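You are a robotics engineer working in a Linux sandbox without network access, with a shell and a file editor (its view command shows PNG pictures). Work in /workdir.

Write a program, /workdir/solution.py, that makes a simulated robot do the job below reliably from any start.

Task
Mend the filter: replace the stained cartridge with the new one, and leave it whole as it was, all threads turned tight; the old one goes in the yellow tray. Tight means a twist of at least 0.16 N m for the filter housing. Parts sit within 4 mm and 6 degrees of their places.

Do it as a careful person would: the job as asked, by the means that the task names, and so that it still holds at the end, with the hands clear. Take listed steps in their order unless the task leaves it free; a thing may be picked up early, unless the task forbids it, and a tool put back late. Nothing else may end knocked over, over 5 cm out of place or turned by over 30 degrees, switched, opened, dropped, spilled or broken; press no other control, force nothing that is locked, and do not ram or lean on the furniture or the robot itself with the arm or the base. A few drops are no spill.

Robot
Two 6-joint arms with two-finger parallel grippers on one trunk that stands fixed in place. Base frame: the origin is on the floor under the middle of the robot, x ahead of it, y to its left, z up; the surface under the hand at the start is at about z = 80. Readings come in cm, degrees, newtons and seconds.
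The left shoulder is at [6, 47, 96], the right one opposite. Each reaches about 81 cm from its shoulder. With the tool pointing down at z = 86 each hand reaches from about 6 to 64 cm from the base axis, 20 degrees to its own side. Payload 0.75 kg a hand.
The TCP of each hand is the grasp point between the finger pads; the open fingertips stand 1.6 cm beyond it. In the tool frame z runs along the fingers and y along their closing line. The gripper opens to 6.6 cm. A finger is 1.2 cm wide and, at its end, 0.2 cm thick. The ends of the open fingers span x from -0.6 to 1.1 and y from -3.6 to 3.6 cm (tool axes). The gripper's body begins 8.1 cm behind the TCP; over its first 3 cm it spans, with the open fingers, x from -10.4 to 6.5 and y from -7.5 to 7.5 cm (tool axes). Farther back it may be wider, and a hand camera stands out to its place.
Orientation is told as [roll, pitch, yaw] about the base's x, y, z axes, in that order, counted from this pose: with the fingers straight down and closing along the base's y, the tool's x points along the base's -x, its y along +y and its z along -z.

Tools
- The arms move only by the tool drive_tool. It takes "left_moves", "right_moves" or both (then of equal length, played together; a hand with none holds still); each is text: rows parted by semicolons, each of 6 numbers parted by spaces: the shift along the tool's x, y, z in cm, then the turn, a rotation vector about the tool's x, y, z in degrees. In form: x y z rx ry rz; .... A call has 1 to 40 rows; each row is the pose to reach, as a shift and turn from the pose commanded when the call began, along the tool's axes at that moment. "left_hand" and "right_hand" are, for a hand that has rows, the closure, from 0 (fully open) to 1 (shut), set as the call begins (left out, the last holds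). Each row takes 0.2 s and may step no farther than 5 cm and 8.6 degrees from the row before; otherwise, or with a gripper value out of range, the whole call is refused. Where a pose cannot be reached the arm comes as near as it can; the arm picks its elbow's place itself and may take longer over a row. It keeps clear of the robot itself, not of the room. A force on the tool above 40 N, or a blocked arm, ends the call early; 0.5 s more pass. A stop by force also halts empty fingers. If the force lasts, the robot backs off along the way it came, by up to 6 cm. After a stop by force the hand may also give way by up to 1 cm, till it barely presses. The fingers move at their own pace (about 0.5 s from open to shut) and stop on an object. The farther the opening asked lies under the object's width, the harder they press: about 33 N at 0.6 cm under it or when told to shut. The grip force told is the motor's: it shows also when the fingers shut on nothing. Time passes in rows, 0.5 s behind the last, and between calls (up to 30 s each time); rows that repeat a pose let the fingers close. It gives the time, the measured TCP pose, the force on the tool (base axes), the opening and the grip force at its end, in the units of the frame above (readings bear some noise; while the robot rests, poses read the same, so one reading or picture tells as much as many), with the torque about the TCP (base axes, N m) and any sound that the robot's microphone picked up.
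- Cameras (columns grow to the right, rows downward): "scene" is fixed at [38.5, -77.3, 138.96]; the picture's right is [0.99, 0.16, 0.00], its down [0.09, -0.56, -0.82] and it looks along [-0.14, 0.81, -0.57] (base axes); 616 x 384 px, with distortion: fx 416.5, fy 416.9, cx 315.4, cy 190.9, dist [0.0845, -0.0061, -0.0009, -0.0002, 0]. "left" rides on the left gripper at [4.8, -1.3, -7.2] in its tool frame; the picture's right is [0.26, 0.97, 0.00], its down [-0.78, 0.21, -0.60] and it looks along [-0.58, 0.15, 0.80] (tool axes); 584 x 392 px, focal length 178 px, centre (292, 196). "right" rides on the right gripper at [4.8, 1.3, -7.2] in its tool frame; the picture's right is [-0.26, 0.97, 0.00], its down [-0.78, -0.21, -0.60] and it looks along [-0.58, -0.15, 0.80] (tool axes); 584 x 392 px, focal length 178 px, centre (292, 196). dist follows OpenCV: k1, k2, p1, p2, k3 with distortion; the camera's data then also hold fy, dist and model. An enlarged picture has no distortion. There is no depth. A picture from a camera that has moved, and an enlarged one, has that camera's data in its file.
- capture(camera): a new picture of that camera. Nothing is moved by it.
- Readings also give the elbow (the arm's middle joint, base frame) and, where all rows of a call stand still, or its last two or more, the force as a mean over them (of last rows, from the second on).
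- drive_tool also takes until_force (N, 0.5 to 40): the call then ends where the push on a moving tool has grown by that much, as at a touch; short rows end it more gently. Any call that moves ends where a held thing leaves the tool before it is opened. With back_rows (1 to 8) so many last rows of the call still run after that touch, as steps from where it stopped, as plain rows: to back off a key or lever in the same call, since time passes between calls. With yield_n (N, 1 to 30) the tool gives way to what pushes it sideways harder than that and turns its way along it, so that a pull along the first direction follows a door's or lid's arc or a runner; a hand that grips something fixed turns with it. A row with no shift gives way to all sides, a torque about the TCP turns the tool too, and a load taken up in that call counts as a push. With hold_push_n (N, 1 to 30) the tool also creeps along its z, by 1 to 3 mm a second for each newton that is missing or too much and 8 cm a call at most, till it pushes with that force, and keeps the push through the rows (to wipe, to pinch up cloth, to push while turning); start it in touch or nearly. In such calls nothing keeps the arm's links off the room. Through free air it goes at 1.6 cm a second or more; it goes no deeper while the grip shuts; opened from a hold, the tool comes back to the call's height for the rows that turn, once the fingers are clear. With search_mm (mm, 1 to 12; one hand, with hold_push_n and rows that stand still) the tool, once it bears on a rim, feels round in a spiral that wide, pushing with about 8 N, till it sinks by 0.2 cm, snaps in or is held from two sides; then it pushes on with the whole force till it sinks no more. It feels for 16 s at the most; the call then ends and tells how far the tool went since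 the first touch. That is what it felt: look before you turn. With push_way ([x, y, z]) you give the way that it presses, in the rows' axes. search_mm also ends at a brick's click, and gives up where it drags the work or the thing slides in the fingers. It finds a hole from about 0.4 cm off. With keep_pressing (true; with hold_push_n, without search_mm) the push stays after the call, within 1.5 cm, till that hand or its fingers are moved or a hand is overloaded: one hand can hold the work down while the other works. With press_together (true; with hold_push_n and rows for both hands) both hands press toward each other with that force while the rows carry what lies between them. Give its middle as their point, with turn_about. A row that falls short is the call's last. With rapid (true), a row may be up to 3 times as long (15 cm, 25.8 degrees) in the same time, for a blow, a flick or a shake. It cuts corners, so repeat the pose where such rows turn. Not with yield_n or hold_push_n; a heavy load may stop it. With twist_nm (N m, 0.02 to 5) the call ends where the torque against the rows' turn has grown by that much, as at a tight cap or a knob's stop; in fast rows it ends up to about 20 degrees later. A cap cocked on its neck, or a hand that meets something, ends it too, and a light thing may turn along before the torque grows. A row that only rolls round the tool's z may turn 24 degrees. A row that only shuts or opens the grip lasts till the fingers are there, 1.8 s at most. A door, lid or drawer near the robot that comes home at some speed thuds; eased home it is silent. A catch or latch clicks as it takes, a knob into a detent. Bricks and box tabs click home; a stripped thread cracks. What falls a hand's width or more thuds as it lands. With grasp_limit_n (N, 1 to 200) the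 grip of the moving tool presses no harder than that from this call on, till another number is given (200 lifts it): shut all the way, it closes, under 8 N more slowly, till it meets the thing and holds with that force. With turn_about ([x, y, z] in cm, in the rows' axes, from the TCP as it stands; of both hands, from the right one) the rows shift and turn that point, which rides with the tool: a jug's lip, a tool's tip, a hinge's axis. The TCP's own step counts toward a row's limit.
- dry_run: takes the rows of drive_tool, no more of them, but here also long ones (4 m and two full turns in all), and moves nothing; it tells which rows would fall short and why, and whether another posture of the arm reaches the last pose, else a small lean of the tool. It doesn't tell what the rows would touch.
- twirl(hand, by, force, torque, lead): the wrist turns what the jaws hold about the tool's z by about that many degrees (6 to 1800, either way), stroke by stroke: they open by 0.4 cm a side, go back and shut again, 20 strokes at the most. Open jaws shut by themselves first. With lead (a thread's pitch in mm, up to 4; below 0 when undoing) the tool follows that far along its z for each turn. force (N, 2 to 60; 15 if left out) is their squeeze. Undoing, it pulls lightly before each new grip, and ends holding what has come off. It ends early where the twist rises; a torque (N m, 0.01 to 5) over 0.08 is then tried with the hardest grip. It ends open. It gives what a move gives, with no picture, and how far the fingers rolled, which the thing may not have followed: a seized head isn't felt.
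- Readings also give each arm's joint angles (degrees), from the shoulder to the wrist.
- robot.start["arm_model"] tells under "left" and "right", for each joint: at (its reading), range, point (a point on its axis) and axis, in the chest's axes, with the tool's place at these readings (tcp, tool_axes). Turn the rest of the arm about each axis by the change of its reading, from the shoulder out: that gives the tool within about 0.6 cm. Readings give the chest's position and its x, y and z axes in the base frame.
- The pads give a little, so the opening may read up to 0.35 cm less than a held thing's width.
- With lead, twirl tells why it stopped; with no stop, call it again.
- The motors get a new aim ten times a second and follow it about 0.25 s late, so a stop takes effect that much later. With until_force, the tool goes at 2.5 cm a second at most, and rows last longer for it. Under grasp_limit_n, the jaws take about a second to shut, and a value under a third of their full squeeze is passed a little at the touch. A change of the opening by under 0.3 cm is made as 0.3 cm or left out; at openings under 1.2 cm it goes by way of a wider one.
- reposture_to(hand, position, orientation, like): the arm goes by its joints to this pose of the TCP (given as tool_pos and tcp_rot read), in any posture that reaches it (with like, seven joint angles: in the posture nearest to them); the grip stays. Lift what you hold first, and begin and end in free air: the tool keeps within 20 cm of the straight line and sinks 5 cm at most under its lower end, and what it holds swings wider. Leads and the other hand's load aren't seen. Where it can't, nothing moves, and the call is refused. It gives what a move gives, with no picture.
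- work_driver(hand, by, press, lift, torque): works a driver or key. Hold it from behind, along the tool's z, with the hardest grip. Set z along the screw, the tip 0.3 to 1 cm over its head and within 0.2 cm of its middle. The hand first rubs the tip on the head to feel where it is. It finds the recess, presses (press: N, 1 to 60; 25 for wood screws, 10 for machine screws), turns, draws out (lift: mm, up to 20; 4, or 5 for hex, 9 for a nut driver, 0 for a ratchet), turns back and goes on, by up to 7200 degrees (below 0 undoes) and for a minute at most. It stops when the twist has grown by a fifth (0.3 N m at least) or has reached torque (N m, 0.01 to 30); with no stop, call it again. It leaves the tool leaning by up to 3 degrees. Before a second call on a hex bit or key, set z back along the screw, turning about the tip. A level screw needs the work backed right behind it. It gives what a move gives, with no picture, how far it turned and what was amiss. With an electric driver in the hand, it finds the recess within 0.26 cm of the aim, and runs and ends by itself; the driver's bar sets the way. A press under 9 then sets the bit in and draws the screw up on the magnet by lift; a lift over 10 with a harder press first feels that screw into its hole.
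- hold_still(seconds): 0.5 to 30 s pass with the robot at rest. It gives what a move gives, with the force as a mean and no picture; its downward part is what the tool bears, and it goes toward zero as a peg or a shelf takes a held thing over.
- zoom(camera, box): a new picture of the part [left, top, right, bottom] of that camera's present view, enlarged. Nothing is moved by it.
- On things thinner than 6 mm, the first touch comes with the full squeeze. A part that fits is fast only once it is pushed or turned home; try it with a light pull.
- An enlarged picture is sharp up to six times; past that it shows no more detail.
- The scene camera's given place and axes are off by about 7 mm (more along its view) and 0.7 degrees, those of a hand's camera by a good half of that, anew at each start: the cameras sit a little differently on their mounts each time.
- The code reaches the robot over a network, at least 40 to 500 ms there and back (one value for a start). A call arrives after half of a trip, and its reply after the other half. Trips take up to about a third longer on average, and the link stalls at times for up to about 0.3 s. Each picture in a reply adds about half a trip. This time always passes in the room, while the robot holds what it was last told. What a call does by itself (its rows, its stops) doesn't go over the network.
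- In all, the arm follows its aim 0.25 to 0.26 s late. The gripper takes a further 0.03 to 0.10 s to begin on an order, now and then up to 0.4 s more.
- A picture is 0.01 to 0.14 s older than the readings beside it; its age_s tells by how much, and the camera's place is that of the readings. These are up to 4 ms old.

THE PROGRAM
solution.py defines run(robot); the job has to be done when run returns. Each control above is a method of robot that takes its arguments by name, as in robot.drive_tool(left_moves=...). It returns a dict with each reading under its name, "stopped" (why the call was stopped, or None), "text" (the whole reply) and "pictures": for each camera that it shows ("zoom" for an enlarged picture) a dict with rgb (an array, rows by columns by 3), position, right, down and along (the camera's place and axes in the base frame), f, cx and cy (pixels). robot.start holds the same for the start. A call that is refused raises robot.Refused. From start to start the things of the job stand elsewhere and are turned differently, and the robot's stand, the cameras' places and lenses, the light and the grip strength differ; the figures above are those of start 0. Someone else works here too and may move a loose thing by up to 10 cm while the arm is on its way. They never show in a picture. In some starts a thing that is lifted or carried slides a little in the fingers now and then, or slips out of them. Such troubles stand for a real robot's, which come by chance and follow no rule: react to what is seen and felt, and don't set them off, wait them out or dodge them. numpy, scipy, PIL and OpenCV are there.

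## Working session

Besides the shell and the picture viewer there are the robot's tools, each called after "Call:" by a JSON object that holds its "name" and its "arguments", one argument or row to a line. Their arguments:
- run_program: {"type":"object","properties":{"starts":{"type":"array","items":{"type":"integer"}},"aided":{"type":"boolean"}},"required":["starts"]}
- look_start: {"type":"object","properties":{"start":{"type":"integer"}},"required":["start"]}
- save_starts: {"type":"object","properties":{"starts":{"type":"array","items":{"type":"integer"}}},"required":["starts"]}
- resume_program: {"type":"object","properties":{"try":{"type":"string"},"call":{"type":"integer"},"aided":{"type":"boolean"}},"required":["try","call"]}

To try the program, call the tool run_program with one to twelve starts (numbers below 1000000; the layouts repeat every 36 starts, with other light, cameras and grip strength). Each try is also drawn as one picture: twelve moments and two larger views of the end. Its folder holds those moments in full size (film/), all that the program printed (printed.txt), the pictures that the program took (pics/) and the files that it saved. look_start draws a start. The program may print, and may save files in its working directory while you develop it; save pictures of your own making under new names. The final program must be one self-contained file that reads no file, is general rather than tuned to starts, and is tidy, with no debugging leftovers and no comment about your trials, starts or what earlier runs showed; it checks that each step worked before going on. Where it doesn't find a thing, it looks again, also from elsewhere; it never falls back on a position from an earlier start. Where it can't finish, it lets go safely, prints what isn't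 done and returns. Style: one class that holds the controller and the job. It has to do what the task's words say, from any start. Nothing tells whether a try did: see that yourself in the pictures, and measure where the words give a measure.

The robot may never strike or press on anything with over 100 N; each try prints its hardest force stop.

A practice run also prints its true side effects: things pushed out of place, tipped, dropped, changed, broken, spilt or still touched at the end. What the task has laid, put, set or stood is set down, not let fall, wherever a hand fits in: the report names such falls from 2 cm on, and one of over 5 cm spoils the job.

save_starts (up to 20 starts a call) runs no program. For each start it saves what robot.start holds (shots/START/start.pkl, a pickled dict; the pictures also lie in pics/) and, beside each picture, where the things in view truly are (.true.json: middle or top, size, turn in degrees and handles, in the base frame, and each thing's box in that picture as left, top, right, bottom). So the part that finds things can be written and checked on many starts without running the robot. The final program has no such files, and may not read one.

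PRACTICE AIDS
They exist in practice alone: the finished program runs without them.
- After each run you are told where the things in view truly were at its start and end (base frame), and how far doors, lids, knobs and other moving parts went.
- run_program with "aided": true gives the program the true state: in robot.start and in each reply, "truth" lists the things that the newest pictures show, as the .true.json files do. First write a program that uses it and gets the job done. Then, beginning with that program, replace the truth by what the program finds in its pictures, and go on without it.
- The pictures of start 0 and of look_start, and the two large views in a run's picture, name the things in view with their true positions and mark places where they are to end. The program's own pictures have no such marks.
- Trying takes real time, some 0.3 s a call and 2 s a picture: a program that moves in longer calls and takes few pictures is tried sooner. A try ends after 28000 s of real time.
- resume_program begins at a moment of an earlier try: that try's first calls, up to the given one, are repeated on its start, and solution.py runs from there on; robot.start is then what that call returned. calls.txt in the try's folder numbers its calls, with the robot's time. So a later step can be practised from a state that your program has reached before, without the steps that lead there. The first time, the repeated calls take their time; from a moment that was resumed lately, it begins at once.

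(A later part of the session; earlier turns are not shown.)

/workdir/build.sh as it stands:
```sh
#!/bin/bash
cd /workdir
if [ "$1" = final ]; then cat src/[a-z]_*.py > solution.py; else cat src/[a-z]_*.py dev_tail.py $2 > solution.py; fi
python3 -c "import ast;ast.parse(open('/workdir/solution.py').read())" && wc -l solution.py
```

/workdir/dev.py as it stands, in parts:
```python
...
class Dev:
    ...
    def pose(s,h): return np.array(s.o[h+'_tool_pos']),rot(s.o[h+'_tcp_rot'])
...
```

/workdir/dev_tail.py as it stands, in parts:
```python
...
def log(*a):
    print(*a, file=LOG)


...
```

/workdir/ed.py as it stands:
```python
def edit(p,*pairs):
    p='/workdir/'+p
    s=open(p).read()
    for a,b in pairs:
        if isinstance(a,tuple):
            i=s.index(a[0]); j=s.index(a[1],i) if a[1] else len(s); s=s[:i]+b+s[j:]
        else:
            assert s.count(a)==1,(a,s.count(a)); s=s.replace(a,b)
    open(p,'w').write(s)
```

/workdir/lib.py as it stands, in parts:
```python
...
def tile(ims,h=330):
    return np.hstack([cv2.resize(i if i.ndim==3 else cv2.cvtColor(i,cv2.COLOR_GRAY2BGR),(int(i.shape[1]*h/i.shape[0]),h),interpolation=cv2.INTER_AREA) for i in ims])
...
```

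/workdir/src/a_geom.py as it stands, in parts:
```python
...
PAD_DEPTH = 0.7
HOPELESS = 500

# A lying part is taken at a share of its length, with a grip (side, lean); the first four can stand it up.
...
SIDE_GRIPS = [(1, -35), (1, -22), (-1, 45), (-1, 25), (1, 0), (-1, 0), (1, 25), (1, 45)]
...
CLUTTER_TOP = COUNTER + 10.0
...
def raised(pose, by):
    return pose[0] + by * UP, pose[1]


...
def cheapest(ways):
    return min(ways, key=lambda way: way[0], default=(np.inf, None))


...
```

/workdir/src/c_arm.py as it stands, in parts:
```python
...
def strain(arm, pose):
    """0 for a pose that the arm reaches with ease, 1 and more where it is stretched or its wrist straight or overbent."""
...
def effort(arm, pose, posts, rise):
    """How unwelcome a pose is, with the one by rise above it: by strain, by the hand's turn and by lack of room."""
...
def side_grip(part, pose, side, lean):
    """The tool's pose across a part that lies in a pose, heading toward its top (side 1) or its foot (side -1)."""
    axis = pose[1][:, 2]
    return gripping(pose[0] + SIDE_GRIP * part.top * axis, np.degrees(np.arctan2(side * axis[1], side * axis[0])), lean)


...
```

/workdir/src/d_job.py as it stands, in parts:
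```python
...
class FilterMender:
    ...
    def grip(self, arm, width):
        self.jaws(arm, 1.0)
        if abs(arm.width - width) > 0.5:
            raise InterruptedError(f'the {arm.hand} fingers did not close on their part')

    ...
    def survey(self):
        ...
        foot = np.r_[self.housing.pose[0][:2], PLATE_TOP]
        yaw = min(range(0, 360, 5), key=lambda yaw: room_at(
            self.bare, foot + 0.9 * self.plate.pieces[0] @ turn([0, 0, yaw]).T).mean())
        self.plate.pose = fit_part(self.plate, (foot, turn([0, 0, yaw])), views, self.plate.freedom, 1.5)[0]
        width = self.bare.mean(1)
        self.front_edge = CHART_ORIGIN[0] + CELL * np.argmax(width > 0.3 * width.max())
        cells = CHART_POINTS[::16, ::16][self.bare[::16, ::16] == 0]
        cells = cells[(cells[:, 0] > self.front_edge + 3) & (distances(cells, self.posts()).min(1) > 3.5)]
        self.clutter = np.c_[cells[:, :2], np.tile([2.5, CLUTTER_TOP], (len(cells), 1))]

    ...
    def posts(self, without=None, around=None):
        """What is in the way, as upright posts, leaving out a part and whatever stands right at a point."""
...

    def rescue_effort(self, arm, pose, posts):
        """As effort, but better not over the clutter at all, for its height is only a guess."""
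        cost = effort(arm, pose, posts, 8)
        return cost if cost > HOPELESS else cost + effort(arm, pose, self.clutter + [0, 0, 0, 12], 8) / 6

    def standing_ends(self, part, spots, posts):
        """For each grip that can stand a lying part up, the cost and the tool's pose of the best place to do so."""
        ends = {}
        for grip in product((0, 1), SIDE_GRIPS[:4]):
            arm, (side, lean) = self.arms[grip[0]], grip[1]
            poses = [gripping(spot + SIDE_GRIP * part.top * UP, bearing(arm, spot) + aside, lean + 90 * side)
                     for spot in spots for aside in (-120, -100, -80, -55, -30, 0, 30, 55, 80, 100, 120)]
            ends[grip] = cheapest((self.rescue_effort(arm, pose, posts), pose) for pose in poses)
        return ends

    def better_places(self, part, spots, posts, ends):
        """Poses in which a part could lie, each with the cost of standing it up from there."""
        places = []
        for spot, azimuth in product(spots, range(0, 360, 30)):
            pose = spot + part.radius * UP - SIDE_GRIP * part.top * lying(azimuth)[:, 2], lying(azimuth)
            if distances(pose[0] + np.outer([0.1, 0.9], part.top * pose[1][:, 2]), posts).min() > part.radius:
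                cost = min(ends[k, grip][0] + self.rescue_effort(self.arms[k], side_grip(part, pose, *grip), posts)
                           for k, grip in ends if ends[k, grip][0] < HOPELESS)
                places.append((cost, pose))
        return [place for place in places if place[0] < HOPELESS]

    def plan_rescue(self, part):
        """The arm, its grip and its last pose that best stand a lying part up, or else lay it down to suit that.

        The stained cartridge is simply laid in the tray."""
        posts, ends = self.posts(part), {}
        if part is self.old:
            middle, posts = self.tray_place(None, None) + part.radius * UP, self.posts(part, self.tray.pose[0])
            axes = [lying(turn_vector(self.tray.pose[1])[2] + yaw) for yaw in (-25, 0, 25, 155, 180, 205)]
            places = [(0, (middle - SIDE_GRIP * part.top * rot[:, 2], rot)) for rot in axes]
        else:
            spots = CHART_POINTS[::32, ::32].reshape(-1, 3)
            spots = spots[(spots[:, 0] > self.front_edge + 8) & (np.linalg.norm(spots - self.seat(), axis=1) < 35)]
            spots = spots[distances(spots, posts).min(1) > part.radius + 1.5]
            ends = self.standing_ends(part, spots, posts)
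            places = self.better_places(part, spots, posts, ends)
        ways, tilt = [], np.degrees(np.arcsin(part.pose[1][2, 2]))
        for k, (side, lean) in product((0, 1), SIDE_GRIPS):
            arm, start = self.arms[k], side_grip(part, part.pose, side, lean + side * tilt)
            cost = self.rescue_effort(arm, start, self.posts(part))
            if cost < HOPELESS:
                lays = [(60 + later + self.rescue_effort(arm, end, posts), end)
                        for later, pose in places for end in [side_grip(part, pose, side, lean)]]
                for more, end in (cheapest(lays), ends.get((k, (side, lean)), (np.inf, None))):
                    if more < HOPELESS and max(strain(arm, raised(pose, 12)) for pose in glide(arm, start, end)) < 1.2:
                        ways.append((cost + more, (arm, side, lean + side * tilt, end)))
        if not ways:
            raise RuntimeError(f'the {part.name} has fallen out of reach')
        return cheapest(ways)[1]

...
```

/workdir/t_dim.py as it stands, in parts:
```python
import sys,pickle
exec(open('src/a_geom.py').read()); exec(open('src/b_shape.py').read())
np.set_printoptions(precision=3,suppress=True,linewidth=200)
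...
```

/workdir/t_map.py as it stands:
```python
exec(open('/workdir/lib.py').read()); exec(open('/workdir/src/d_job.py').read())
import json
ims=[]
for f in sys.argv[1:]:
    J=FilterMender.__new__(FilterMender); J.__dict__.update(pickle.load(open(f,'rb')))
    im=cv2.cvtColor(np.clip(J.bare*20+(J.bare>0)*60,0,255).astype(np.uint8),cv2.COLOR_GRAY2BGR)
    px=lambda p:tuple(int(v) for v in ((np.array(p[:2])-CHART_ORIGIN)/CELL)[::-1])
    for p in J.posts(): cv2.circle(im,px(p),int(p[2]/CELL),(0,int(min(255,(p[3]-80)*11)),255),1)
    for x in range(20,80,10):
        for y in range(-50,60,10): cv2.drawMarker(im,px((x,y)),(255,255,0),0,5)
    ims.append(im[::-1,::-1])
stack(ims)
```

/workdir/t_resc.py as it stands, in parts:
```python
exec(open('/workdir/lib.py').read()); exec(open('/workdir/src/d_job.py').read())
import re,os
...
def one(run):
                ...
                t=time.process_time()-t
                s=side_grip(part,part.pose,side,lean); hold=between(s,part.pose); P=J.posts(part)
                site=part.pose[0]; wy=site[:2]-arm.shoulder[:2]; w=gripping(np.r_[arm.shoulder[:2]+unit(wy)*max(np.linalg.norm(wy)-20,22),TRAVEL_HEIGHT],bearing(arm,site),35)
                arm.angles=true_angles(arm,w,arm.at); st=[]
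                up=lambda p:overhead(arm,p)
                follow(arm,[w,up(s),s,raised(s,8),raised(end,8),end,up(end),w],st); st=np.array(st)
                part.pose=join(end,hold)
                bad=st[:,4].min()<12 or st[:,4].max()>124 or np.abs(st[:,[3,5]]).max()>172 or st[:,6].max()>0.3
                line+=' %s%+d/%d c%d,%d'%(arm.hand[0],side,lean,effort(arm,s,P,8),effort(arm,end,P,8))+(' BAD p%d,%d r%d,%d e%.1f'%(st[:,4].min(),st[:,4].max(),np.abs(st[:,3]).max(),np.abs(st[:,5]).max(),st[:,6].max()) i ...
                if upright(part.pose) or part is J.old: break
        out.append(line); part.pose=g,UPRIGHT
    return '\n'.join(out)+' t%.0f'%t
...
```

```bash
cd /workdir && cat > /tmp/e.py <<'EOF'
import sys; sys.path.insert(0,'/workdir')
from ed import edit
edit('src/d_job.py',
(("    def rescue_effort(","    def standing_ends"),'''    def rescue_effort(self, arm, pose, posts):
        """As effort, but better not over the clutter at all, for its height is only a guess."""
        if max(strain(arm, pose), strain(arm, raised(pose, 6))) > 1.15:
            return np.inf
        return effort(arm, pose, posts, 6) + effort(arm, pose, self.clutter + [0, 0, 0, 12], 6) / 8

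'''),
("for k, grip in ends if ends[k, grip][0] < HOPELESS)","for k, grip in ends)"),
("        return [place for place in places if place[0] < HOPELESS]\n","        return [place for place in places if place[0] < 400]\n"),
("            if cost < HOPELESS:","            if cost < np.inf:"),
("if more < HOPELESS and","if more < np.inf and"),
("            ends[grip] = cheapest(","            ends[k, (side, lean)] = cheapest("),
("        for grip in product((0, 1), SIDE_GRIPS[:4]):\n            arm, (side, lean) = self.arms[grip[0]], grip[1]\n","        for (k, arm), (side, lean) in product(enumerate(self.arms), SIDE_GRIPS[:4]):\n"),
("        for k, (side, lean) in product((0, 1), SIDE_GRIPS):\n            arm, start = self.arms[k], side_grip(","        for (k, arm), (side, lean) in product(enumerate(self.arms), SIDE_GRIPS):\n            start = side_grip("),
)
edit('src/a_geom.py',("HOPELESS = 500\n",""))
edit('src/d_job.py',("np.tile([2.5, CLUTTER_TOP]","np.tile([2.0, CLUTTER_TOP]"))
edit('t_resc.py',("np.tile([2.5, CLUTTER_TOP]","np.tile([2.0, CLUTTER_TOP]"),("effort(arm,end,P,8))+","effort(arm,end,J.posts(part,J.tray.pose[0]) if part is J.old else P,8))+"))
EOF
python3 /tmp/e.py; time OMP_NUM_THREADS=1 python3 t_resc.py '023_start*' 0 2 | sed -E 's/\(.*\) \[/[/'
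```

```text
023_start1 [36. -5.] edge -12.3
  hou r5[ 11. -19.] h[16 17  3] | [ 13. -17.] r+1/0 c42,77 r+1/-22 c281,70 | [ 16. -23.] r-1/24 c471,77
  sta r10[ -1. -22.] h[ 7 15  3] | [ -4. -11.] r+1/-21 c386,63 | [  9. -12.] r+1/25 c923,69
  new l20[0. 0.] h[4 8 8] | [-3. 13.] l+1/-21 c28,14 | [-7. 13.] l-1/0 c3,7 l-1/45 c7,7
  hou r5[0. 0.] h[ 4 17 16] | [ 10. -11.] r-1/24 c174,12 l+1/-22 c13,9 | [ 11. -18.] r+1/45 c244,5 l-1/44 c10,5 t2
023_start12 [42. 10.] edge -13.3
  hou l5[-4. 29.] h[16 16  3] | [-2. 11.] l-1/24 c74,51 | [ 0. 27.] l-1/24 c149,51
  sta l45[ -1. -23.] h[ 7 15  3] | [ -9. -12.] r-1/24 c18,21 | [10. -6.] FAIL
  new l10[0. 0.] h[13 13  8] | [ 4. 23.] l+1/-21 c480,38 | [ 3. 12.] l+1/-21 c62,38
  hou l5[0. 0.] h[ 4 16 16] | [-4. 26.] l+1/25 c7,6 l+1/-22 c9,8 | [-11.  12.] l-1/44 c13,7 t1
023_start16 [46. -5.] edge -12.6
  hou r30[ 12. -19.] h[16 17  5] | [ 14. -20.] FAIL | [ 16. -10.] FAIL
  sta r30[ -1. -23.] h[ 7 15  3] | [ -6. -11.] r-1/0 c251,14 | [-10.   0.] r+1/25 c75,9
  new l35[0. 0.] h[4 8 8] | [-8. 17.] l+1/-34 c5,8 | [-2. 17.] l-1/44 c9,5
  hou r30[0. 0.] h[ 5 17 16] | [ 7. 12.] l-1/24 c1,18 | [-9.  6.] l-1/44 c48,7 t1
023_start23 [41.  5.] edge -12.4
  hou l15[-3. 37.] h[16 16 12] | [ 4. 16.] l-1/24 c93,26 | [ 0. 19.] l-1/24 c429,26
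  sta r45[ -1. -23.] h[ 7 15  3] | [  4. -15.] r-1/0 c361,49 | [ -9. -12.] r+1/25 c33,11
  new l10[0. 0.] h[12 12  8] | [ 7. 19.] l+1/25 c14,8 l+1/-35 c5,8 | [-8. 21.] l-1/44 c8,5
  hou l15[0. 0.] h[12 16 16] | [-2. 26.] l-1/24 c78,18 | [-3. 36.] l-1/44 c352,5 t1
023_start24 [42. 10.] edge -12.2
  hou l5[ 6. 13.] h[16 16  3] | [4. 8.] l+1/-21 c439,11 | [ 0. 14.] l-1/24 c83,42
  sta l45[ -2. -22.] h[ 7 15  3] | [ -6. -14.] r+1/25 c219,21 | [10.  1.] l+1/45 c653,91
  new l0[0. 0.] h[4 9 8] | [-10.  10.] l-1/0 c0,49 l+1/-35 c14,8 | [-8.  7.] l+1/-21 c108,13
  hou l5[0. 0.] h[ 4 16 16] | [ 1. 14.] l-1/44 c8,6 | [4. 9.] l+1/25 c122,9 l+1/-22 c3,8 t2
023_start3 [36. 10.] edge -12.0
  hou l0[10. 10.] h[16 16  3] | [11. 12.] l-1/0 c320,94 l-1/45 c120,24 | [0. 9.] l+1/-21 c421,69
  sta l40[ -1. -23.] h[ 7 15  3] | [ -3. -32.] r+1/25 c446,33 | [-9. -9.] r+1/25 c90,33
  new l15[0. 0.] h[ 4 10  8] | [ 4. 13.] l-1/44 c480,8 | [-1. 30.] l-1/0 c359,6 l+1/-35 c17,8
  hou l0[0. 0.] h[ 4 16 16] | [ 8. 10.] l-1/0 c140,6 l-1/45 c17,4 | [10.  8.] l+1/0 c354,3 l+1/-22 c3,8 t2
023_start30 [46. 10.] edge -12.6
  hou l15[-3. 29.] h[16 16  3] | [ 0. 24.] l+1/-21 c143,10 | [ 4. 13.] l-1/24 c223,23
  sta l50[ -1. -23.] h[ 7 15  3] | [ 10. -11.] l+1/45 c311,88 | [9. 6.] FAIL
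  new l10[0. 0.] h[4 8 8] | [-6. 14.] l+1/-34 c13,11 | [-2.  8.] l-1/44 c338,11
  hou l15[0. 0.] h[ 4 16 16] | [ 3. 21.] l-1/24 c6,18 | [-10.  30.] l+1/25 c7,8 l+1/-35 c4,8 t2
023_start33 [36.  5.] edge -12.1
  hou l5[-2. 25.] h[16 16  3] | [-2. 28.] l+1/-21 c40,8 | [-5. 25.] l+1/0 c7,7 l+1/-22 c18,8
  sta r35[ -1. -23.] h[ 9 15  3] | [ 13. -21.] r-1/24 c91,15 | [ 10. -10.] r+1/25 c398,15
  new l0[0. 0.] h[4 8 8] | [ 6. 10.] l+1/0 c87,4 l+1/-22 c59,44 | [-9. 10.] l-1/0 c3,38 l+1/-22 c50,44
  hou l5[0. 0.] h[ 4 16 16] | [ 7. 21.] l+1/0 c67,0 l+1/-22 c0,8 | [-5. 16.] l+1/0 c14,0 l+1/-22 c0,8 t1
real	1m2.745s
user	1m48.189s
sys	0m0.254s
```

```bash
cd /workdir && ./build.sh dev x_topple.py && cat > rr.sh <<'EOF'
#!/bin/bash
# rescue report
for d in /workdir/runs/$1_start*; do echo "--- $(basename $d) $(tail -1 $d/log.txt)"; grep -E "!!|NONE|FAILED|Error|== (resc|topp|choose|knob)|topple" $d/log.txt | cut -c1-${2:-150} | uniq | head -${3:-40}; done
EOF
chmod +x rr.sh
```

```text
1534 solution.py
```

Call:
{"name": "run_program", "arguments": {
  "starts": [7,20],
  "aided": true
}}

```text
start 7: the program ran to its end; ended at 716 s after 338 calls; force stops 1, the hardest at 42 N; side effects: wf housing on the floor; picture: runs/026_start7/film.png
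truly, at the start (base frame, cm): cartridge middle [41.1, 20.2, 84.6], turned 24.0 degrees; filter housing middle [36.5, 0.0, 90.0], turned -90.0 degrees; stained cartridge middle [36.5, 0.0, 88.8], turned -90.0 degrees; scrap top [35.0, -22.5, 80.4], turned -88.0 degrees; yellow tray middle [35.0, -22.5, 81.1], turned -88.0 degrees; water filter base middle [36.5, -3.8, 87.0], turned -90.0 degrees; dial middle [55.0, 9.0, 84.8], turned to 0.0 degrees (shut 0.0, open 355.0); ginger root middle [53.5, 17.0, 81.1], turned -10.0 degrees; kitchen timer middle [55.0, 9.0, 81.7], turned -100.0 degrees; mug middle [54.0, -31.0, 84.7], turned -120.0 degrees; rice cooker heat dial middle [59.3, -13.8, 85.2], turned to 210.0 degrees (shut 210.0, open 0.0); small rice bowl middle [43.2, 39.0, 82.8], turned -100.0 degrees; pepper mill's head middle [65.0, 5.0, 94.7], turned to 0.0 degrees (shut 0.0, open 360.0); small sauce bowl middle [54.5, -2.0, 82.5], turned -120.0 degrees; induction plate heat dial middle [56.4, 34.0, 83.7], turned to 210.0 degrees (shut 210.0, open 0.0); pepper mill middle [65.0, 5.0, 86.1], turned -90.0 degrees
truly, at the end (base frame, cm): cartridge middle [41.1, 20.2, 84.6], turned 24.0 degrees; stained cartridge middle [36.5, 0.0, 88.8], turned -90.0 degrees; scrap top [35.0, -22.5, 80.4], turned -88.0 degrees; yellow tray middle [35.0, -22.5, 81.1], turned -88.0 degrees; water filter base middle [36.5, -3.8, 87.0], turned -90.0 degrees; small rice bowl middle [43.2, 39.0, 82.8], turned -100.0 degrees; dial middle [55.0, 9.0, 84.8], turned to 0.0 degrees (shut 0.0, open 355.0); ginger root middle [53.5, 17.0, 81.1], turned -10.0 degrees; mug middle [53.5, -31.3, 84.7], turned -122.0 degrees; kitchen timer middle [55.0, 9.0, 81.7], turned -100.0 degrees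; rice cooker heat dial middle [59.3, -13.8, 85.2], turned to 210.0 degrees (shut 210.0, open 0.0); small sauce bowl middle [54.5, -2.0, 82.5], turned -120.0 degrees; induction plate heat dial middle [56.4, 34.0, 83.7], turned to 210.0 degrees (shut 210.0, open 0.0); striped tea towel middle [36.1, -49.7, 80.1], its own corners [[24.8, -36.2, 80.1], [24.4, -62.0, 80.1], [46.6, -62.7, 80.3], [47.1, -36.9, 80.1]], 100% lying open; pepper mill's head middle [65.0, 5.0, 94.7], turned to 0.0 degrees (shut 0.0, open 360.0); pepper mill middle [65.0, 5.0, 86.1], turned -90.0 degrees
truly, parts that move: dial turns from 0 (shut) to 355 (open) degrees: 0 at the start, 0 to 0 on the way, 0 at the end; rice cooker heat dial turns from 210 (shut) to 0 (open) degrees: 210 at the start, 210 to 210 on the way, 210 at the end; pepper mill's head turns from 0 (shut) to 360 (open) degrees: 0 at the start, 0 to 0 on the way, 0 at the end; induction plate heat dial turns from 210 (shut) to 0 (open) degrees: 210 at the start, 210 to 210 on the way, 210 at the end; kettle lid turns from 0 (shut) to 82 (open) degrees: -0 at the start, -0 to -0 on the way, -0 at the end; kettle switch turns from 0 (shut) to 14 (open) degrees: 0 at the start, 0 to 0 on the way, 0 at the end
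Stopped: the housing is nowhere to be seen. Not done: unscrew the housing and set it aside; put the stained cartridge in the tray; fit the new cartridge; put the housing back; screw the housing tight.

start 20: the program ran to its end; ended at 1189 s after 681 calls; force stops 3, the hardest at 43 N; side effects: wf candle on the floor; picture: runs/026_start20/film.png
truly, at the start (base frame, cm): cartridge middle [35.5, 17.6, 84.6], turned 17.0 degrees; filter housing middle [41.5, 5.0, 90.0], turned -90.0 degrees; stained cartridge middle [41.5, 5.0, 88.8], turned -90.0 degrees; scrap top [40.0, -17.5, 80.4], turned -88.0 degrees; water filter base middle [41.5, 1.2, 87.0], turned -90.0 degrees; yellow tray middle [40.0, -17.5, 81.1], turned -88.0 degrees; dial middle [60.0, 14.0, 84.8], turned to 0.0 degrees (shut 0.0, open 355.0); ginger root middle [58.5, 22.0, 81.1], turned -10.0 degrees; kitchen timer middle [60.0, 14.0, 81.7], turned -100.0 degrees; small rice bowl middle [48.2, 44.0, 82.8], turned -100.0 degrees; pepper mill's head middle [70.0, 10.0, 94.7], turned to 0.0 degrees (shut 0.0, open 360.0); small sauce bowl middle [59.5, 3.0, 82.5], turned -120.0 degrees; induction plate heat dial middle [61.4, 39.0, 83.7], turned to 210.0 degrees (shut 210.0, open 0.0); pepper mill middle [70.0, 10.0, 86.1], turned -90.0 degrees; rice cooker heat dial middle [64.3, -8.8, 85.2], turned to 210.0 degrees (shut 210.0, open 0.0); mug middle [59.0, -26.0, 84.7], turned -120.0 degrees
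truly, at the end (base frame, cm): cartridge middle [33.8, 24.9, 2.1], turned 23.0 degrees; filter housing middle [38.5, 30.5, 87.0], turned -155.0 degrees; stained cartridge middle [39.9, -17.2, 85.0], turned -123.0 degrees; scrap top [40.0, -17.5, 80.4], turned -88.0 degrees; yellow tray middle [40.0, -17.5, 81.1], turned -88.0 degrees; water filter base middle [41.9, 1.9, 87.0], turned -94.0 degrees; small rice bowl middle [48.2, 44.0, 82.8], turned -100.0 degrees; mug middle [59.0, -26.0, 84.7], turned -120.0 degrees; ginger root middle [58.5, 22.0, 81.1], turned -10.0 degrees; rice cooker heat dial middle [64.3, -8.8, 85.2], turned to 210.0 degrees (shut 210.0, open 0.0); small sauce bowl middle [59.6, 3.0, 82.5], turned -121.0 degrees; dial middle [63.1, 15.6, 84.8], turned to 1.0 degrees (shut 0.0, open 355.0); kitchen timer middle [63.1, 15.6, 81.7], turned -128.0 degrees; striped tea towel middle [41.1, -44.7, 80.1], its own corners [[29.8, -31.2, 80.1], [29.4, -57.0, 80.1], [51.6, -57.7, 80.3], [52.1, -32.0, 80.1]], 100% lying open; induction plate heat dial middle [61.4, 39.0, 83.7], turned to 210.0 degrees (shut 210.0, open 0.0); pepper mill's head middle [70.0, 10.0, 94.7], turned to 0.0 degrees (shut 0.0, open 360.0)
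truly, parts that move: dial turns from 0 (shut) to 355 (open) degrees: 0 at the start, 0 to 4 on the way, 1 at the end; pepper mill's head turns from 0 (shut) to 360 (open) degrees: 0 at the start, 0 to 0 on the way, 0 at the end; induction plate heat dial turns from 210 (shut) to 0 (open) degrees: 210 at the start, 210 to 210 on the way, 210 at the end; rice cooker heat dial turns from 210 (shut) to 0 (open) degrees: 210 at the start, 210 to 210 on the way, 210 at the end; kettle switch turns from 0 (shut) to 14 (open) degrees: 0 at the start, 0 to 0 on the way, 0 at the end; kettle lid turns from 0 (shut) to 82 (open) degrees: -0 at the start, -0 to -0 on the way, -0 at the end; left pan cupboard door turns from 0 (shut) to 108 (open) degrees: 0 at the start, 0 to 0 on the way, 0 at the end; right pan cupboard door turns from 0 (shut) to 108 (open) degrees: 0 at the start, 0 to 0 on the way, 0 at the end
Stopped: the new cartridge is nowhere to be seen. Not done: fit the new cartridge; put the housing back; screw the housing tight.
```

```bash
cd /workdir && ./rr.sh 026 170
```

```text
--- 026_start20 cpu 144.786862256 calls 681 clock 1189.0
[42 t86] == knob left (0, 80)
[115 t239] == choose housing left 15 [38.5 30.5 80. ]
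[115 t239] == choose housing left 15 [44. 23. 80.]
[148 t290] m16 housing NONE [45.22 22.66 80.29] ax [ 0. -0.] [0.08 0.1  0.06] T [49.8, 15.8] z79.2 yaw38.0 tilt91
[151 t290] == toppled housing [45.5  21.52 83.02] [ 0.6 -0.8 -0. ] T [49.8, 15.8] z79.2 yaw38.0 tilt91
[151 t290] == rescue housing left (1, np.float64(-0.26930043110661445)) [38.   33.   83.76] [-30.  -0.]
[180 t344] == rescue housing left (1, np.float64(-36.31070971728644)) [49.73 32.49 88.1 ] [62. 55.]
[212 t402] == choose housing left 0 [38.5 30.5 80. ]
[256 t466] == choose stained cartridge right 45 [ 39.8 -17.2  80.4]
[256 t466] == choose stained cartridge left 30 [36. -7. 80.]
topple failed the left hand does not get where it should
[326 t567] == choose stained cartridge right 45 [ 39.8 -17.2  80.4]
[367 t627] == choose new cartridge left 10 [41.38  5.18 84.2 ]
[367 t627] == choose new cartridge left 35 [51.  4. 80.]
[406 t692] m38 new cartridge NONE [51.57  3.98 79.52] ax [0. 0.] [0.1  0.12 0.18] T [48.7, 9.5] z78.9 yaw-172.0 tilt91
[409 t692] == toppled new cartridge [49.44  5.21 82.1 ] [-0.17  0.98 -0.02] T [48.7, 9.5] z78.9 yaw-172.0 tilt91
[409 t692] == rescue new cartridge left (-1, np.float64(25.88233217121286)) [45.74 20.85 82.81] [30. 25.]
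  !! STOP 425 stopped in row 4 (left hand): the force on the tool passed its limit at 40 N (the readings are from after the stop); the commanded pose is now the measured 
[436 t742] == rescue new cartridge left (-1, np.float64(26.37100353954124)) [45.74 20.85 82.81] [30. 25.]
  !! STOP 457 stopped in row 3 (left hand): the force on the tool passed its limit at 43 N (the readings are from after the stop); the commanded pose is now the measured 
[464 t788] == rescue new cartridge left (-1, np.float64(46.99165895373871)) [37.63 20.68 85.55] [-139.  -45.]
  !! STOP 476 stopped in row 4 (left hand): the force on the tool passed its limit at 42 N (the readings are from after the stop); the commanded pose is now the measured 
[481 t818] == rescue new cartridge left (-1, np.float64(44.233387839558844)) [37.63 20.68 85.55] [-139.  -45.]
[487 t828] m46 new cartridge NONE [49.22  3.58 81.96] ax [-6.33 56.94] [0.22 0.13 0.11] T [51.7, 7.9] z78.9 yaw6.0 tilt91
[490 t828] == rescue new cartridge left (-1, np.float64(46.22237780666936)) [37.63 20.68 85.55] [-139.  -45.]
[542 t920] m49 new cartridge NONE [38.38 21.29 79.14] ax [ 0. -0.] [0.09 0.21 0.08] T [36.2, 19.4] z79.5 yaw-48.0 tilt91
[545 t920] == rescue new cartridge left (1, np.float64(23.228584405347718)) [37.7  17.   82.81] [ 0. 25.]
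[579 t992] == rescue new cartridge left (1, np.float64(-36.97502081757622)) [45.82 24.46 85.46] [71. 55.]
[611 t1052] == choose new cartridge left 5 [41.38  5.18 84.2 ]
  !! 657 heard: thud, thud
[661 t1131] m60 new cartridge NONE [40.84  4.51 84.41] ax [0. 0.] [0.25 0.08 0.39] T [34.2, 25.1] z-1.0 yaw25.0 tilt92
[664 t1131] m61 new cartridge NONE [68.08 -5.28 82.76] ax [43.18 37.54] [0.2  0.32 0.5 ] T [33.8, 24.9] z-1.1 yaw23.0 tilt91
[669 t1146] m62 new cartridge NONE [37.67 11.08 85.14] ax [ 36.36 -43.68] [0.33 0.38 0.22] T [33.8, 24.9] z-1.1 yaw23.0 tilt91
[674 t1159] m63 new cartridge NONE [39.26 12.21 85.47] ax [ 12.72 -55.85] [0.24 0.67 0.38] T [33.8, 24.9] z-1.1 yaw23.0 tilt91
[679 t1176] m64 new cartridge NONE [54.86  2.6  84.78] ax [56.94 -6.01] [0.25 0.22 0.51] T [33.8, 24.9] z-1.1 yaw23.0 tilt91
    raise RuntimeError(f'the {part.name} is nowhere to be seen')
RuntimeError: the new cartridge is nowhere to be seen
--- 026_start7 cpu 117.048436425 calls 338 clock 715.9
[40 t90] == knob right (6, 60)
[129 t274] == choose housing left 20 [34.5 31.5 80. ]
[129 t274] == choose housing left 20 [32.  8. 80.]
[169 t342] m18 housing NONE [32.2   8.11 80.09] ax [ 0. -0.] [0.04 0.05 0.  ] T [20.2, 12.8] z65.9 yaw-169.0 tilt140
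[172 t342] m19 housing NONE [ 52.04 -27.57  83.28] ax [ 42.46 -38.2 ] [0.77 0.35 0.2 ] T [20.2, 12.8] z65.9 yaw-169.0 tilt140
[176 t351] == toppled housing [ 51.93 -27.98  83.54] [ 0.8  -0.58 -0.13] T [20.2, 12.8] z65.9 yaw-169.0 tilt140
[176 t351] == rescue housing right (1, np.float64(17.305127117654067)) [ 50.15 -15.26  83.69] [120.  25.]
  !! 178 heard: thud, thud
[184 t372] m21 housing NONE [ 52.42 -26.83  83.48] ax [ 40.49 -39.92] [0.24 0.  ] T [27.9, 20.7] z-1.4 yaw20.0 tilt90
[187 t372] m22 housing NONE [ 53.05 -26.31  83.41] ax [ 24.66 -51.64] [0.19 0.51 0.  ] T [27.9, 20.7] z-1.4 yaw20.0 tilt90
[194 t393] == rescue housing right (1, np.float64(-20.376880442667375)) [ 45.66 -30.45  87.96] [-58.  68.]
[217 t437] m24 housing NONE [ 61.01 -37.33  81.12] ax [-36.54  43.5 ] [0.24 0.  ] T [27.9, 20.7] z-1.4 yaw20.0 tilt90
[220 t437] m25 housing NONE [ 54.26 -35.18  85.43] ax [-20.9   52.81] [0.  0.6 0.1] T [27.9, 20.7] z-1.4 yaw20.0 tilt90
[233 t468] == rescue housing right (1, np.float64(-5.51928404275108)) [ 50.   -15.    83.76] [120.  -0.]
[252 t504] m27 housing NONE [ 62.75 -36.11  82.1 ] ax [-43.7   36.83] [0.23 0.  ] T [27.9, 20.7] z-1.4 yaw20.0 tilt90
[255 t504] == rescue housing right (1, np.float64(-19.460493120685175)) [ 45.66 -30.45  87.96] [-58.  68.]
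  !! STOP 269 stopped in row 4 (right hand): the force on the tool passed its limit at 42 N (the readings are from after the stop); the commanded pose is now the measured
[277 t555] m29 housing NONE [ 60.3  -37.4   82.11] ax [-28.93  49.4 ] [0.21 0.  ] T [27.9, 20.7] z-1.4 yaw20.0 tilt90
[280 t555] m30 housing NONE [ 51.22 -25.33  85.01] ax [ 34.06 -44.92] [0.   0.59 0.  ] T [27.9, 20.7] z-1.4 yaw20.0 tilt90
[286 t576] == rescue housing right (1, np.float64(-4.91156981343937)) [ 50.   -15.    83.76] [120.  -0.]
[297 t603] m32 housing NONE [ 52.17 -26.86  83.64] ax [ 39.99 -40.45] [0.24 0.  ] T [27.9, 20.7] z-1.4 yaw20.0 tilt90
[300 t603] m33 housing NONE [ 53.   -26.81  83.49] ax [ 35.88 -44.28] [0.46 0.46 0.  ] T [27.9, 20.7] z-1.4 yaw20.0 tilt90
[307 t626] == rescue housing right (1, np.float64(-6.579899657426162)) [ 50.   -15.    83.76] [120.  -0.]
[315 t648] m35 housing NONE [ 51.99 -27.18  83.49] ax [ 40.04 -40.41] [0.25 0.  ] T [27.9, 20.7] z-1.4 yaw20.0 tilt90
[318 t648] m36 housing NONE [ 52.85 -26.76  83.49] ax [ 35.92 -44.24] [0.51 0.43 0.  ] T [27.9, 20.7] z-1.4 yaw20.0 tilt90
[325 t672] m37 housing NONE [ 51.43 -28.38  83.35] ax [ 46.18 -33.41] [0.65 0.36 0.27] T [27.9, 20.7] z-1.4 yaw20.0 tilt90
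[330 t685] m38 housing NONE [ 75.11 -41.41  83.09] ax [-56.07  11.79] [0.   0.14 0.  ] T [27.9, 20.7] z-1.4 yaw20.0 tilt90
[336 t703] m39 housing NONE [ 62.37 -36.33  82.77] ax [-48.95  29.77] [0.56 0.3  0.2 ] T [27.9, 20.7] z-1.4 yaw20.0 tilt90
    raise RuntimeError(f'the {part.name} is nowhere to be seen')
RuntimeError: the housing is nowhere to be seen
```

View /workdir/runs/026_start20/film.png

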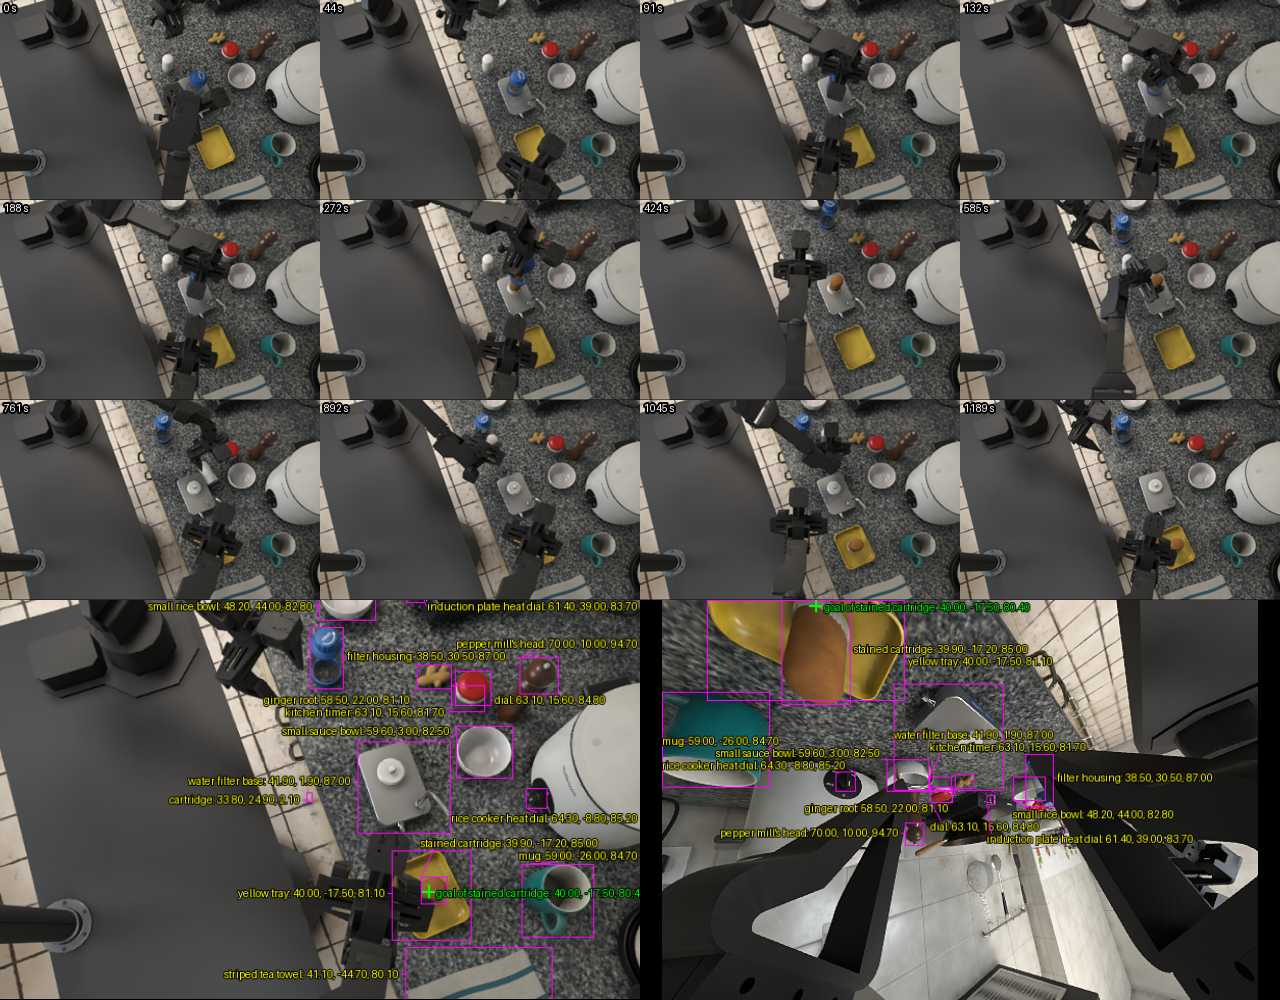

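```bash
cd /workdir && awk -F'[][ ]' '($2>=409 && $2<=440)||($2>=490&&$2<=542)||/STOP/' runs/026_start20/log.txt | grep -v "  fix" | cut -c1-170 | sed 's/np.float64//' | head -60
```

```text
[409 t692] m39 new cartridge OK [49.44  5.21 82.1 ] ax [-9.86 56.43] [0.75 0.   0.58] T [48.7, 9.5] z78.9 yaw-172.0 tilt91
[409 t692] == toppled new cartridge [49.44  5.21 82.1 ] [-0.17  0.98 -0.02] T [48.7, 9.5] z78.9 yaw-172.0 tilt91
[409 t692] == rescue new cartridge left (-1, (25.88233217121286)) [45.74 20.85 82.81] [30. 25.]
[410 t706]   go l [ 48.51  10.5  101.  ] [-80.  26.] n 1 err [ 0.14  0.1  -0.09] 0.37 F [1.3, -0.9, -0.7]
[411 t709]   go l [48.51 10.5  88.11] [-80.  26.] n 1 err [0.06 0.09 0.06] 0.13 F [0.9, 1.3, -0.7]
[414 t709] m40 new cartridge OK [49.3   5.08 82.26] ax [-8.94 56.57] [0.9 1.  0.5] T [48.7, 9.5] z78.9 yaw-172.0 tilt91
  !! STOP 425 stopped in row 4 (left hand): the force on the tool passed its limit at 40 N (the readings are from after the stop); the commanded pose is now the measured 
[432 t742]   go l [ 48.32   9.13 101.  ] [-81.  28.] n 7 err [ 0.36  0.61 -0.03] 0.66 F [2.5, -1.9, 0.8]
[436 t742] m41 new cartridge OK [49.24  5.13 82.16] ax [-8.49 56.65] [0.85 1.   0.56] T [48.7, 9.5] z78.9 yaw-172.0 tilt91
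[436 t742] == rescue new cartridge left (-1, (26.37100353954124)) [45.74 20.85 82.81] [30. 25.]
  !! STOP 457 stopped in row 3 (left hand): the force on the tool passed its limit at 43 N (the readings are from after the stop); the commanded pose is now the measured 
  !! STOP 476 stopped in row 4 (left hand): the force on the tool passed its limit at 42 N (the readings are from after the stop); the commanded pose is now the measured 
[490 t828] m47 new cartridge OK [51.94  3.45 82.22] ax [-4.44 57.11] [0.94 1.   0.86] T [51.7, 7.9] z78.9 yaw6.0 tilt91
[490 t828] == rescue new cartridge left (-1, (46.22237780666936)) [37.63 20.68 85.55] [-139.  -45.]
[491 t841]   go l [ 48.88   9.57 101.  ] [-87.  43.] n 1 err [ 0.13  0.15 -0.37] 1.05 F [0.7, -0.5, 1.3]
[495 t848]   go l [ 51.51   8.99 101.  ] [-86.  46.] n 4 err [-0.22  0.23 -0.74] 1.02 F [-4.6, 2.4, -0.8]
[502 t858]   go l [51.51  8.99 88.08] [-86.  46.] n 7 err [ 0.17 -0.08  0.21] 0.52 F [1.1, -0.5, 1.0]
[505 t858] m48 new cartridge OK [51.93  3.46 82.27] ax [-4.4 57.1] [0.97 1.   0.88] T [51.7, 7.9] z78.9 yaw6.0 tilt91
[515 t879]   go l [51.51  9.   82.61] [-86.  46.] n 10 err [ 0.17 -0.1   0.27] 0.46 F [2.2, -0.7, 1.2]
[516 t880]   jaws 1.0 4.11 32.5 moved [0.03 0.08 0.05] F [1.2, -1.3, 1.6] T [-0.07, -0.07, 0.02]
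[518 t884]   go l [51.7   8.99 94.36] [-86.  46.] n 1 err [ 0.06  0.17 -0.4 ] 0.79 F [2.8, -1.5, -1.1]
[520 t892]   go l [37.63 20.68 94.36] [-139.  -45.] n 2 err [-0.02  0.33 -0.19] 0.32 F [-0.6, 2.4, -2.4]
[524 t898]   go l [37.63 20.68 88.55] [-139.  -45.] n 4 err [0.09 0.03 0.18] 0.71 F [-1.3, 0.0, -1.1]
[525 t899]     dr l [37.63 20.68 88.39] err [-0.08 -0.04 -0.3 ] [ 0.59 -0.06 -0.52] F [0.4, -1.0, -2.2] T [-0.07, -0.04, -0.09] w 4.02 tw 0.01
[526 t901]     dr l [37.63 20.68 88.04] err [ 0.09 -0.02  0.16] [-0.51 -0.05  0.33] F [1.4, -1.0, -1.5] T [-0.03, 0.01, -0.06] w 3.99 tw 0.03
[527 t902]     dr l [37.63 20.68 87.69] err [-0.   -0.07 -0.11] [ 0.49 -0.37 -0.51] F [-0.5, -0.9, 0.6] T [-0.17, 0.06, -0.01] w 3.99 tw -0.05
[528 t904]     dr l [37.63 20.68 87.34] err [ 0.04  0.11 -0.03] [-0.13  0.17  0.35] F [-0.9, 0.2, -0.2] T [-0.03, 0.02, -0.03] w 3.96 tw 0.02
[529 t905]     dr l [37.63 20.68 86.99] err [ 0.06 -0.1  -0.16] [ 0.13 -0.37 -0.3 ] F [0.2, -2.6, 1.1] T [-0.22, 0.09, -0.01] w 3.96 tw -0.06
[530 t907]     dr l [37.63 20.68 86.64] err [-0.08  0.14 -0.  ] [-0.01  0.03  0.34] F [-0.6, 0.8, -1.0] T [-0.02, 0.01, -0.01] w 3.96 tw 0.00
[531 t908]     dr l [37.63 20.68 86.29] err [ 0.47 -0.06  0.2 ] [ 0.57 -0.9  -0.4 ] F [2.0, -1.1, 2.7] T [-0.22, -0.01, -0.02] w 3.96 tw -0.11
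[532 t910]     dr l [37.63 20.68 85.94] err [0.15 0.06 0.01] [-0.29 -0.17  0.28] F [0.4, 0.8, -1.5] T [-0.11, 0.0, 0.04] w 3.96 tw -0.08
[533 t911]     dr l [37.63 20.68 85.59] err [ 0.05 -0.01 -0.07] [ 0.4  -0.24 -0.32] F [1.1, -0.4, -1.6] T [0.01, 0.04, -0.03] w 3.96 tw 0.05
[534 t913]     dr l [37.63 20.68 85.24] err [ 0.12  0.03 -0.02] [-0.54 -0.08  0.44] F [-1.0, -0.4, -0.9] T [-0.05, -0.02, 0.0] w 3.96 tw -0.04
[535 t914]     dr l [37.63 20.68 84.89] err [ 0.01  0.04 -0.23] [ 0.67  0.   -0.47] F [0.4, -1.2, -1.0] T [0.0, -0.01, 0.02] w 3.96 tw -0.02
[537 t917]   jaws 0.0 6.57 0.1 moved [ 0.01 -0.    0.01] F [-0.2, 0.7, 0.5] T [0.0, -0.02, 0.04]
[538 t920]   go l [37.69 20.69 92.05] [-140.  -46.] n 1 err [0.02 0.04 0.24] 0.35 F [-0.8, 0.5, 1.2]
[542 t920] m49 new cartridge NONE [38.38 21.29 79.14] ax [ 0. -0.] [0.09 0.21 0.08] T [36.2, 19.4] z79.5 yaw-48.0 tilt91
```

```bash
cd /workdir && awk -F'[][ ]' '($2>=600 && $2<=661)' runs/026_start20/log.txt | cut -c1-190 | sed 's/np.float64//' | tail -42; sed -n '652,660p' runs/026_start20/calls.txt | cut -c1-200
```

```text
[604 t1045]     dr l [45.82 24.46 85.5 ] err [-0.02  0.01  0.14] [ 0.04  0.1  -0.13] F [-2.1, 1.7, -0.1] T [0.0, 0.07, -0.01] w 3.99 tw 0.06
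[605 t1046]     dr l [45.82 24.46 85.15] err [ 0.13 -0.1   0.47] [-0.08 -0.22 -0.23] F [1.7, -3.2, 6.1] T [-0.02, 0.27, 0.04] w 3.99 tw 0.18
[607 t1049]   jaws 0.0 6.6 0.1 moved [-0.01  0.   -0.  ] F [0.4, -0.3, -0.5] T [0.03, 0.01, -0.04]
[608 t1052]   go l [45.94 24.35 92.89] [71. 55.] n 1 err [-0.03  0.06  0.04] 0.31 F [0.0, -0.1, 0.5]
[610 t1052]   fix l [ 0.04 -0.05 -0.03] [-0.04  0.08  0.02] sp 0.02
[611 t1052] m54 new cartridge OK [46.33 25.02 80.01] ax [ 0. -0.] [0.23 0.84 0.85] T [46.4, 24.9] z80.0 yaw-11.0 tilt0
[611 t1052] == choose new cartridge left 5 [41.38  5.18 84.2 ]
[612 t1057]   go r [ 29.93 -11.7  101.57] [56. 35.] n 1 err [-0.02 -0.07  0.29] 0.40 F [-0.6, 1.1, -0.4]
[613 t1060]   go l [ 45.9   24.38 101.  ] [71. 55.] n 1 err [ 0.01 -0.   -0.05] 0.23 F [1.1, -2.1, 0.0]
[615 t1068]   go l [ 46.28  25.05 101.  ] [-29.   5.] n 2 err [-0.21  0.04 -0.14] 0.55 F [-0.7, -0.6, -0.6]
[616 t1070]   go l [46.28 25.05 93.11] [-29.   5.] n 1 err [-0.05  0.16 -0.15] 0.35 F [0.2, 1.0, 0.0]
[618 t1070]   fix l [-0.02  0.07  0.01] [-0.11  0.12  0.03] sp 0.01
[620 t1070]   fix r [0.03 0.14 0.03] [ 0.02 -0.04 -0.08] sp 0.02
[621 t1070] m55 new cartridge OK [46.36 25.05 79.95] ax [ 0. -0.] [0.88 1.   0.82] T [46.4, 24.9] z80.0 yaw-11.0 tilt0
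[623 t1076]   go l [46.3  25.08 91.74] [-29.   5.] n 2 err [-0.01  0.01  0.04] 0.15 F [1.3, -0.2, -0.4]
[624 t1080]   go l [46.3  25.08 86.05] [-29.   5.] n 1 err [-0.1  -0.02 -0.14] 0.34 F [-1.5, -0.2, -0.8]
[625 t1081]   jaws 1.0 3.99 33.5 moved [0.08 0.01 0.  ] F [0.9, -0.8, 0.1] T [0.01, 0.03, -0.03]
[627 t1084]     dr l [46.22 25.04 86.93] err [ 0.   -0.07  0.01] [-0.21  0.01  0.  ] F [1.7, -0.8, -1.7] T [0.02, 0.0, 0.07] w 3.99 tw -0.07
[630 t1086]   fix l [ 0.03 -0.    0.01] [-0.16 -0.14  0.05] sp 0.02
[631 t1086] m56 new cartridge OK [46.19 25.06 83.69] ax [ 0.24 -0.01] [0.35 0.79 0.77] T [46.3, 24.9] z83.7 yaw-11.0 tilt0
[632 t1090]   go l [46.14 25.1  94.19] [-29.   5.] n 1 err [-0.1  -0.03 -0.05] 0.21 F [1.2, -1.8, -0.8]
[635 t1097]   go l [41.32  5.25 94.19] [-50.   5.] n 3 err [ 0.03  0.01 -0.25] 0.38 F [1.6, -1.5, -1.1]
[637 t1097]   fix l [0.01 0.04 0.02] [ 0.11  0.1  -0.03] sp 0.01
[638 t1097] m57 new cartridge OK [41.55  5.19 87.94] ax [ 0.15 -0.72] [0.23 0.81 0.77] T [41.5, 5.0] z88.0 yaw-32.0 tilt0
[638 t1097] m58 boss OK [41.32  5.37 83.  ] ax [0. 0.] [0.81 0.64 0.46] T [41.4, 1.3] z80.0 yaw-89.0 tilt0
[640 t1103]   go l [41.1   5.59 92.38] [-50.   5.] n 2 err [-0.11  0.05 -0.06] 0.29 F [-2.0, 1.6, -1.9]
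[642 t1103]   fix l [0.05 0.06 0.01] [ 0.07 -0.03 -0.01] sp 0.01
[643 t1103] m59 new cartridge OK [41.21  5.56 86.33] ax [-0.08 -0.63] [0.25 0.79 0.58] T [41.3, 5.4] z86.4 yaw-32.0 tilt0
[645 t1108]   go l [41.14  5.55 92.4 ] [-50.   5.] n 2 err [-0.01  0.01  0.01] 0.32 F [-1.0, 1.0, -2.2]
[646 t1110]     dr l [41.14  5.55 92.06] err [-0.25 -0.03 -0.07] [ 0.09  0.34 -0.02] F [-3.5, 1.5, -2.9] T [0.0, -0.05, 0.02] w 3.99 tw -0.02
[647 t1111]     dr l [41.14  5.55 91.71] err [ 0.35  0.53 -0.03] [ 0.46 -0.12  0.42] F [-2.9, 2.5, -3.3] T [0.0, -0.05, -0.03] w 3.99 tw 0.03
[648 t1113]     dr l [41.14  5.55 91.36] err [-2.06 -1.73 -0.24] [-0.55  0.84 -2.3 ] F [-3.5, -4.6, -2.0] T [-0.26, 0.18, 0.03] w 3.99 tw -0.05
[649 t1115]     dr l [41.14  5.55 91.01] err [-1.39 -1.23  0.27] [-1.09  0.55 -1.32] F [-5.3, -1.3, -2.2] T [-0.32, 0.2, -0.07] w 3.99 tw 0.04
[650 t1117]     dr l [41.14  5.55 90.66] err [-1.22 -1.23  0.27] [-0.97  0.39 -1.21] F [-1.8, -4.0, -0.7] T [-0.22, 0.16, -0.05] w 3.99 tw 0.03
[651 t1119]     dr l [41.14  5.55 90.31] err [-1.21 -1.23  0.32] [-1.11  0.41 -1.13] F [-2.9, -2.7, -1.5] T [-0.33, 0.12, -0.04] w 3.99 tw 0.02
[652 t1121]     dr l [41.14  5.55 89.96] err [-1.26 -1.09  0.36] [-0.96  0.53 -1.13] F [-4.9, -1.0, -1.1] T [-0.28, 0.12, -0.01] w 3.99 tw -0.01
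[653 t1123]     dr l [41.14  5.55 89.61] err [-1.25 -1.16  0.64] [-1.27  0.28 -1.14] F [-5.3, -0.6, -0.6] T [-0.28, 0.06, 0.01] w 3.99 tw -0.02
[654 t1124]     dr l [41.14  5.55 89.26] err [-1.2  -1.22  0.97] [-1.43  0.16 -1.05] F [-5.0, -2.6, 6.5] T [0.0, 0.16, 0.1] w 3.99 tw -0.11
[656 t1128]   jaws 0.0 6.6 0.8 moved [ 0.08 -0.14  0.03] F [2.2, -1.9, 0.0] T [0.05, -0.01, 0.03]
[657 t1131]   go l [40.07  4.14 97.31] [-51.   7.] n 1 err [ 0.06 -0.03  0.18] 0.41 F [2.7, -4.6, 1.5]
[659 t1131]   fix l [ 0.04  0.06 -0.  ] [ 0.06  0.03 -0.07] sp 0.02
[661 t1131] m60 new cartridge NONE [40.84  4.51 84.41] ax [0. 0.] [0.25 0.08 0.39] T [34.2, 25.1] z-1.0 yaw25.0 tilt92
652 1120.8 s drive_tool
653 1122.7 s drive_tool
654 1124.5 s drive_tool
655 1125.6 s drive_tool
656 1127.5 s drive_tool
657 1131.4 s drive_tool
658 1131.6 s zoom
659 1131.8 s capture
660 1133.2 s zoom
```

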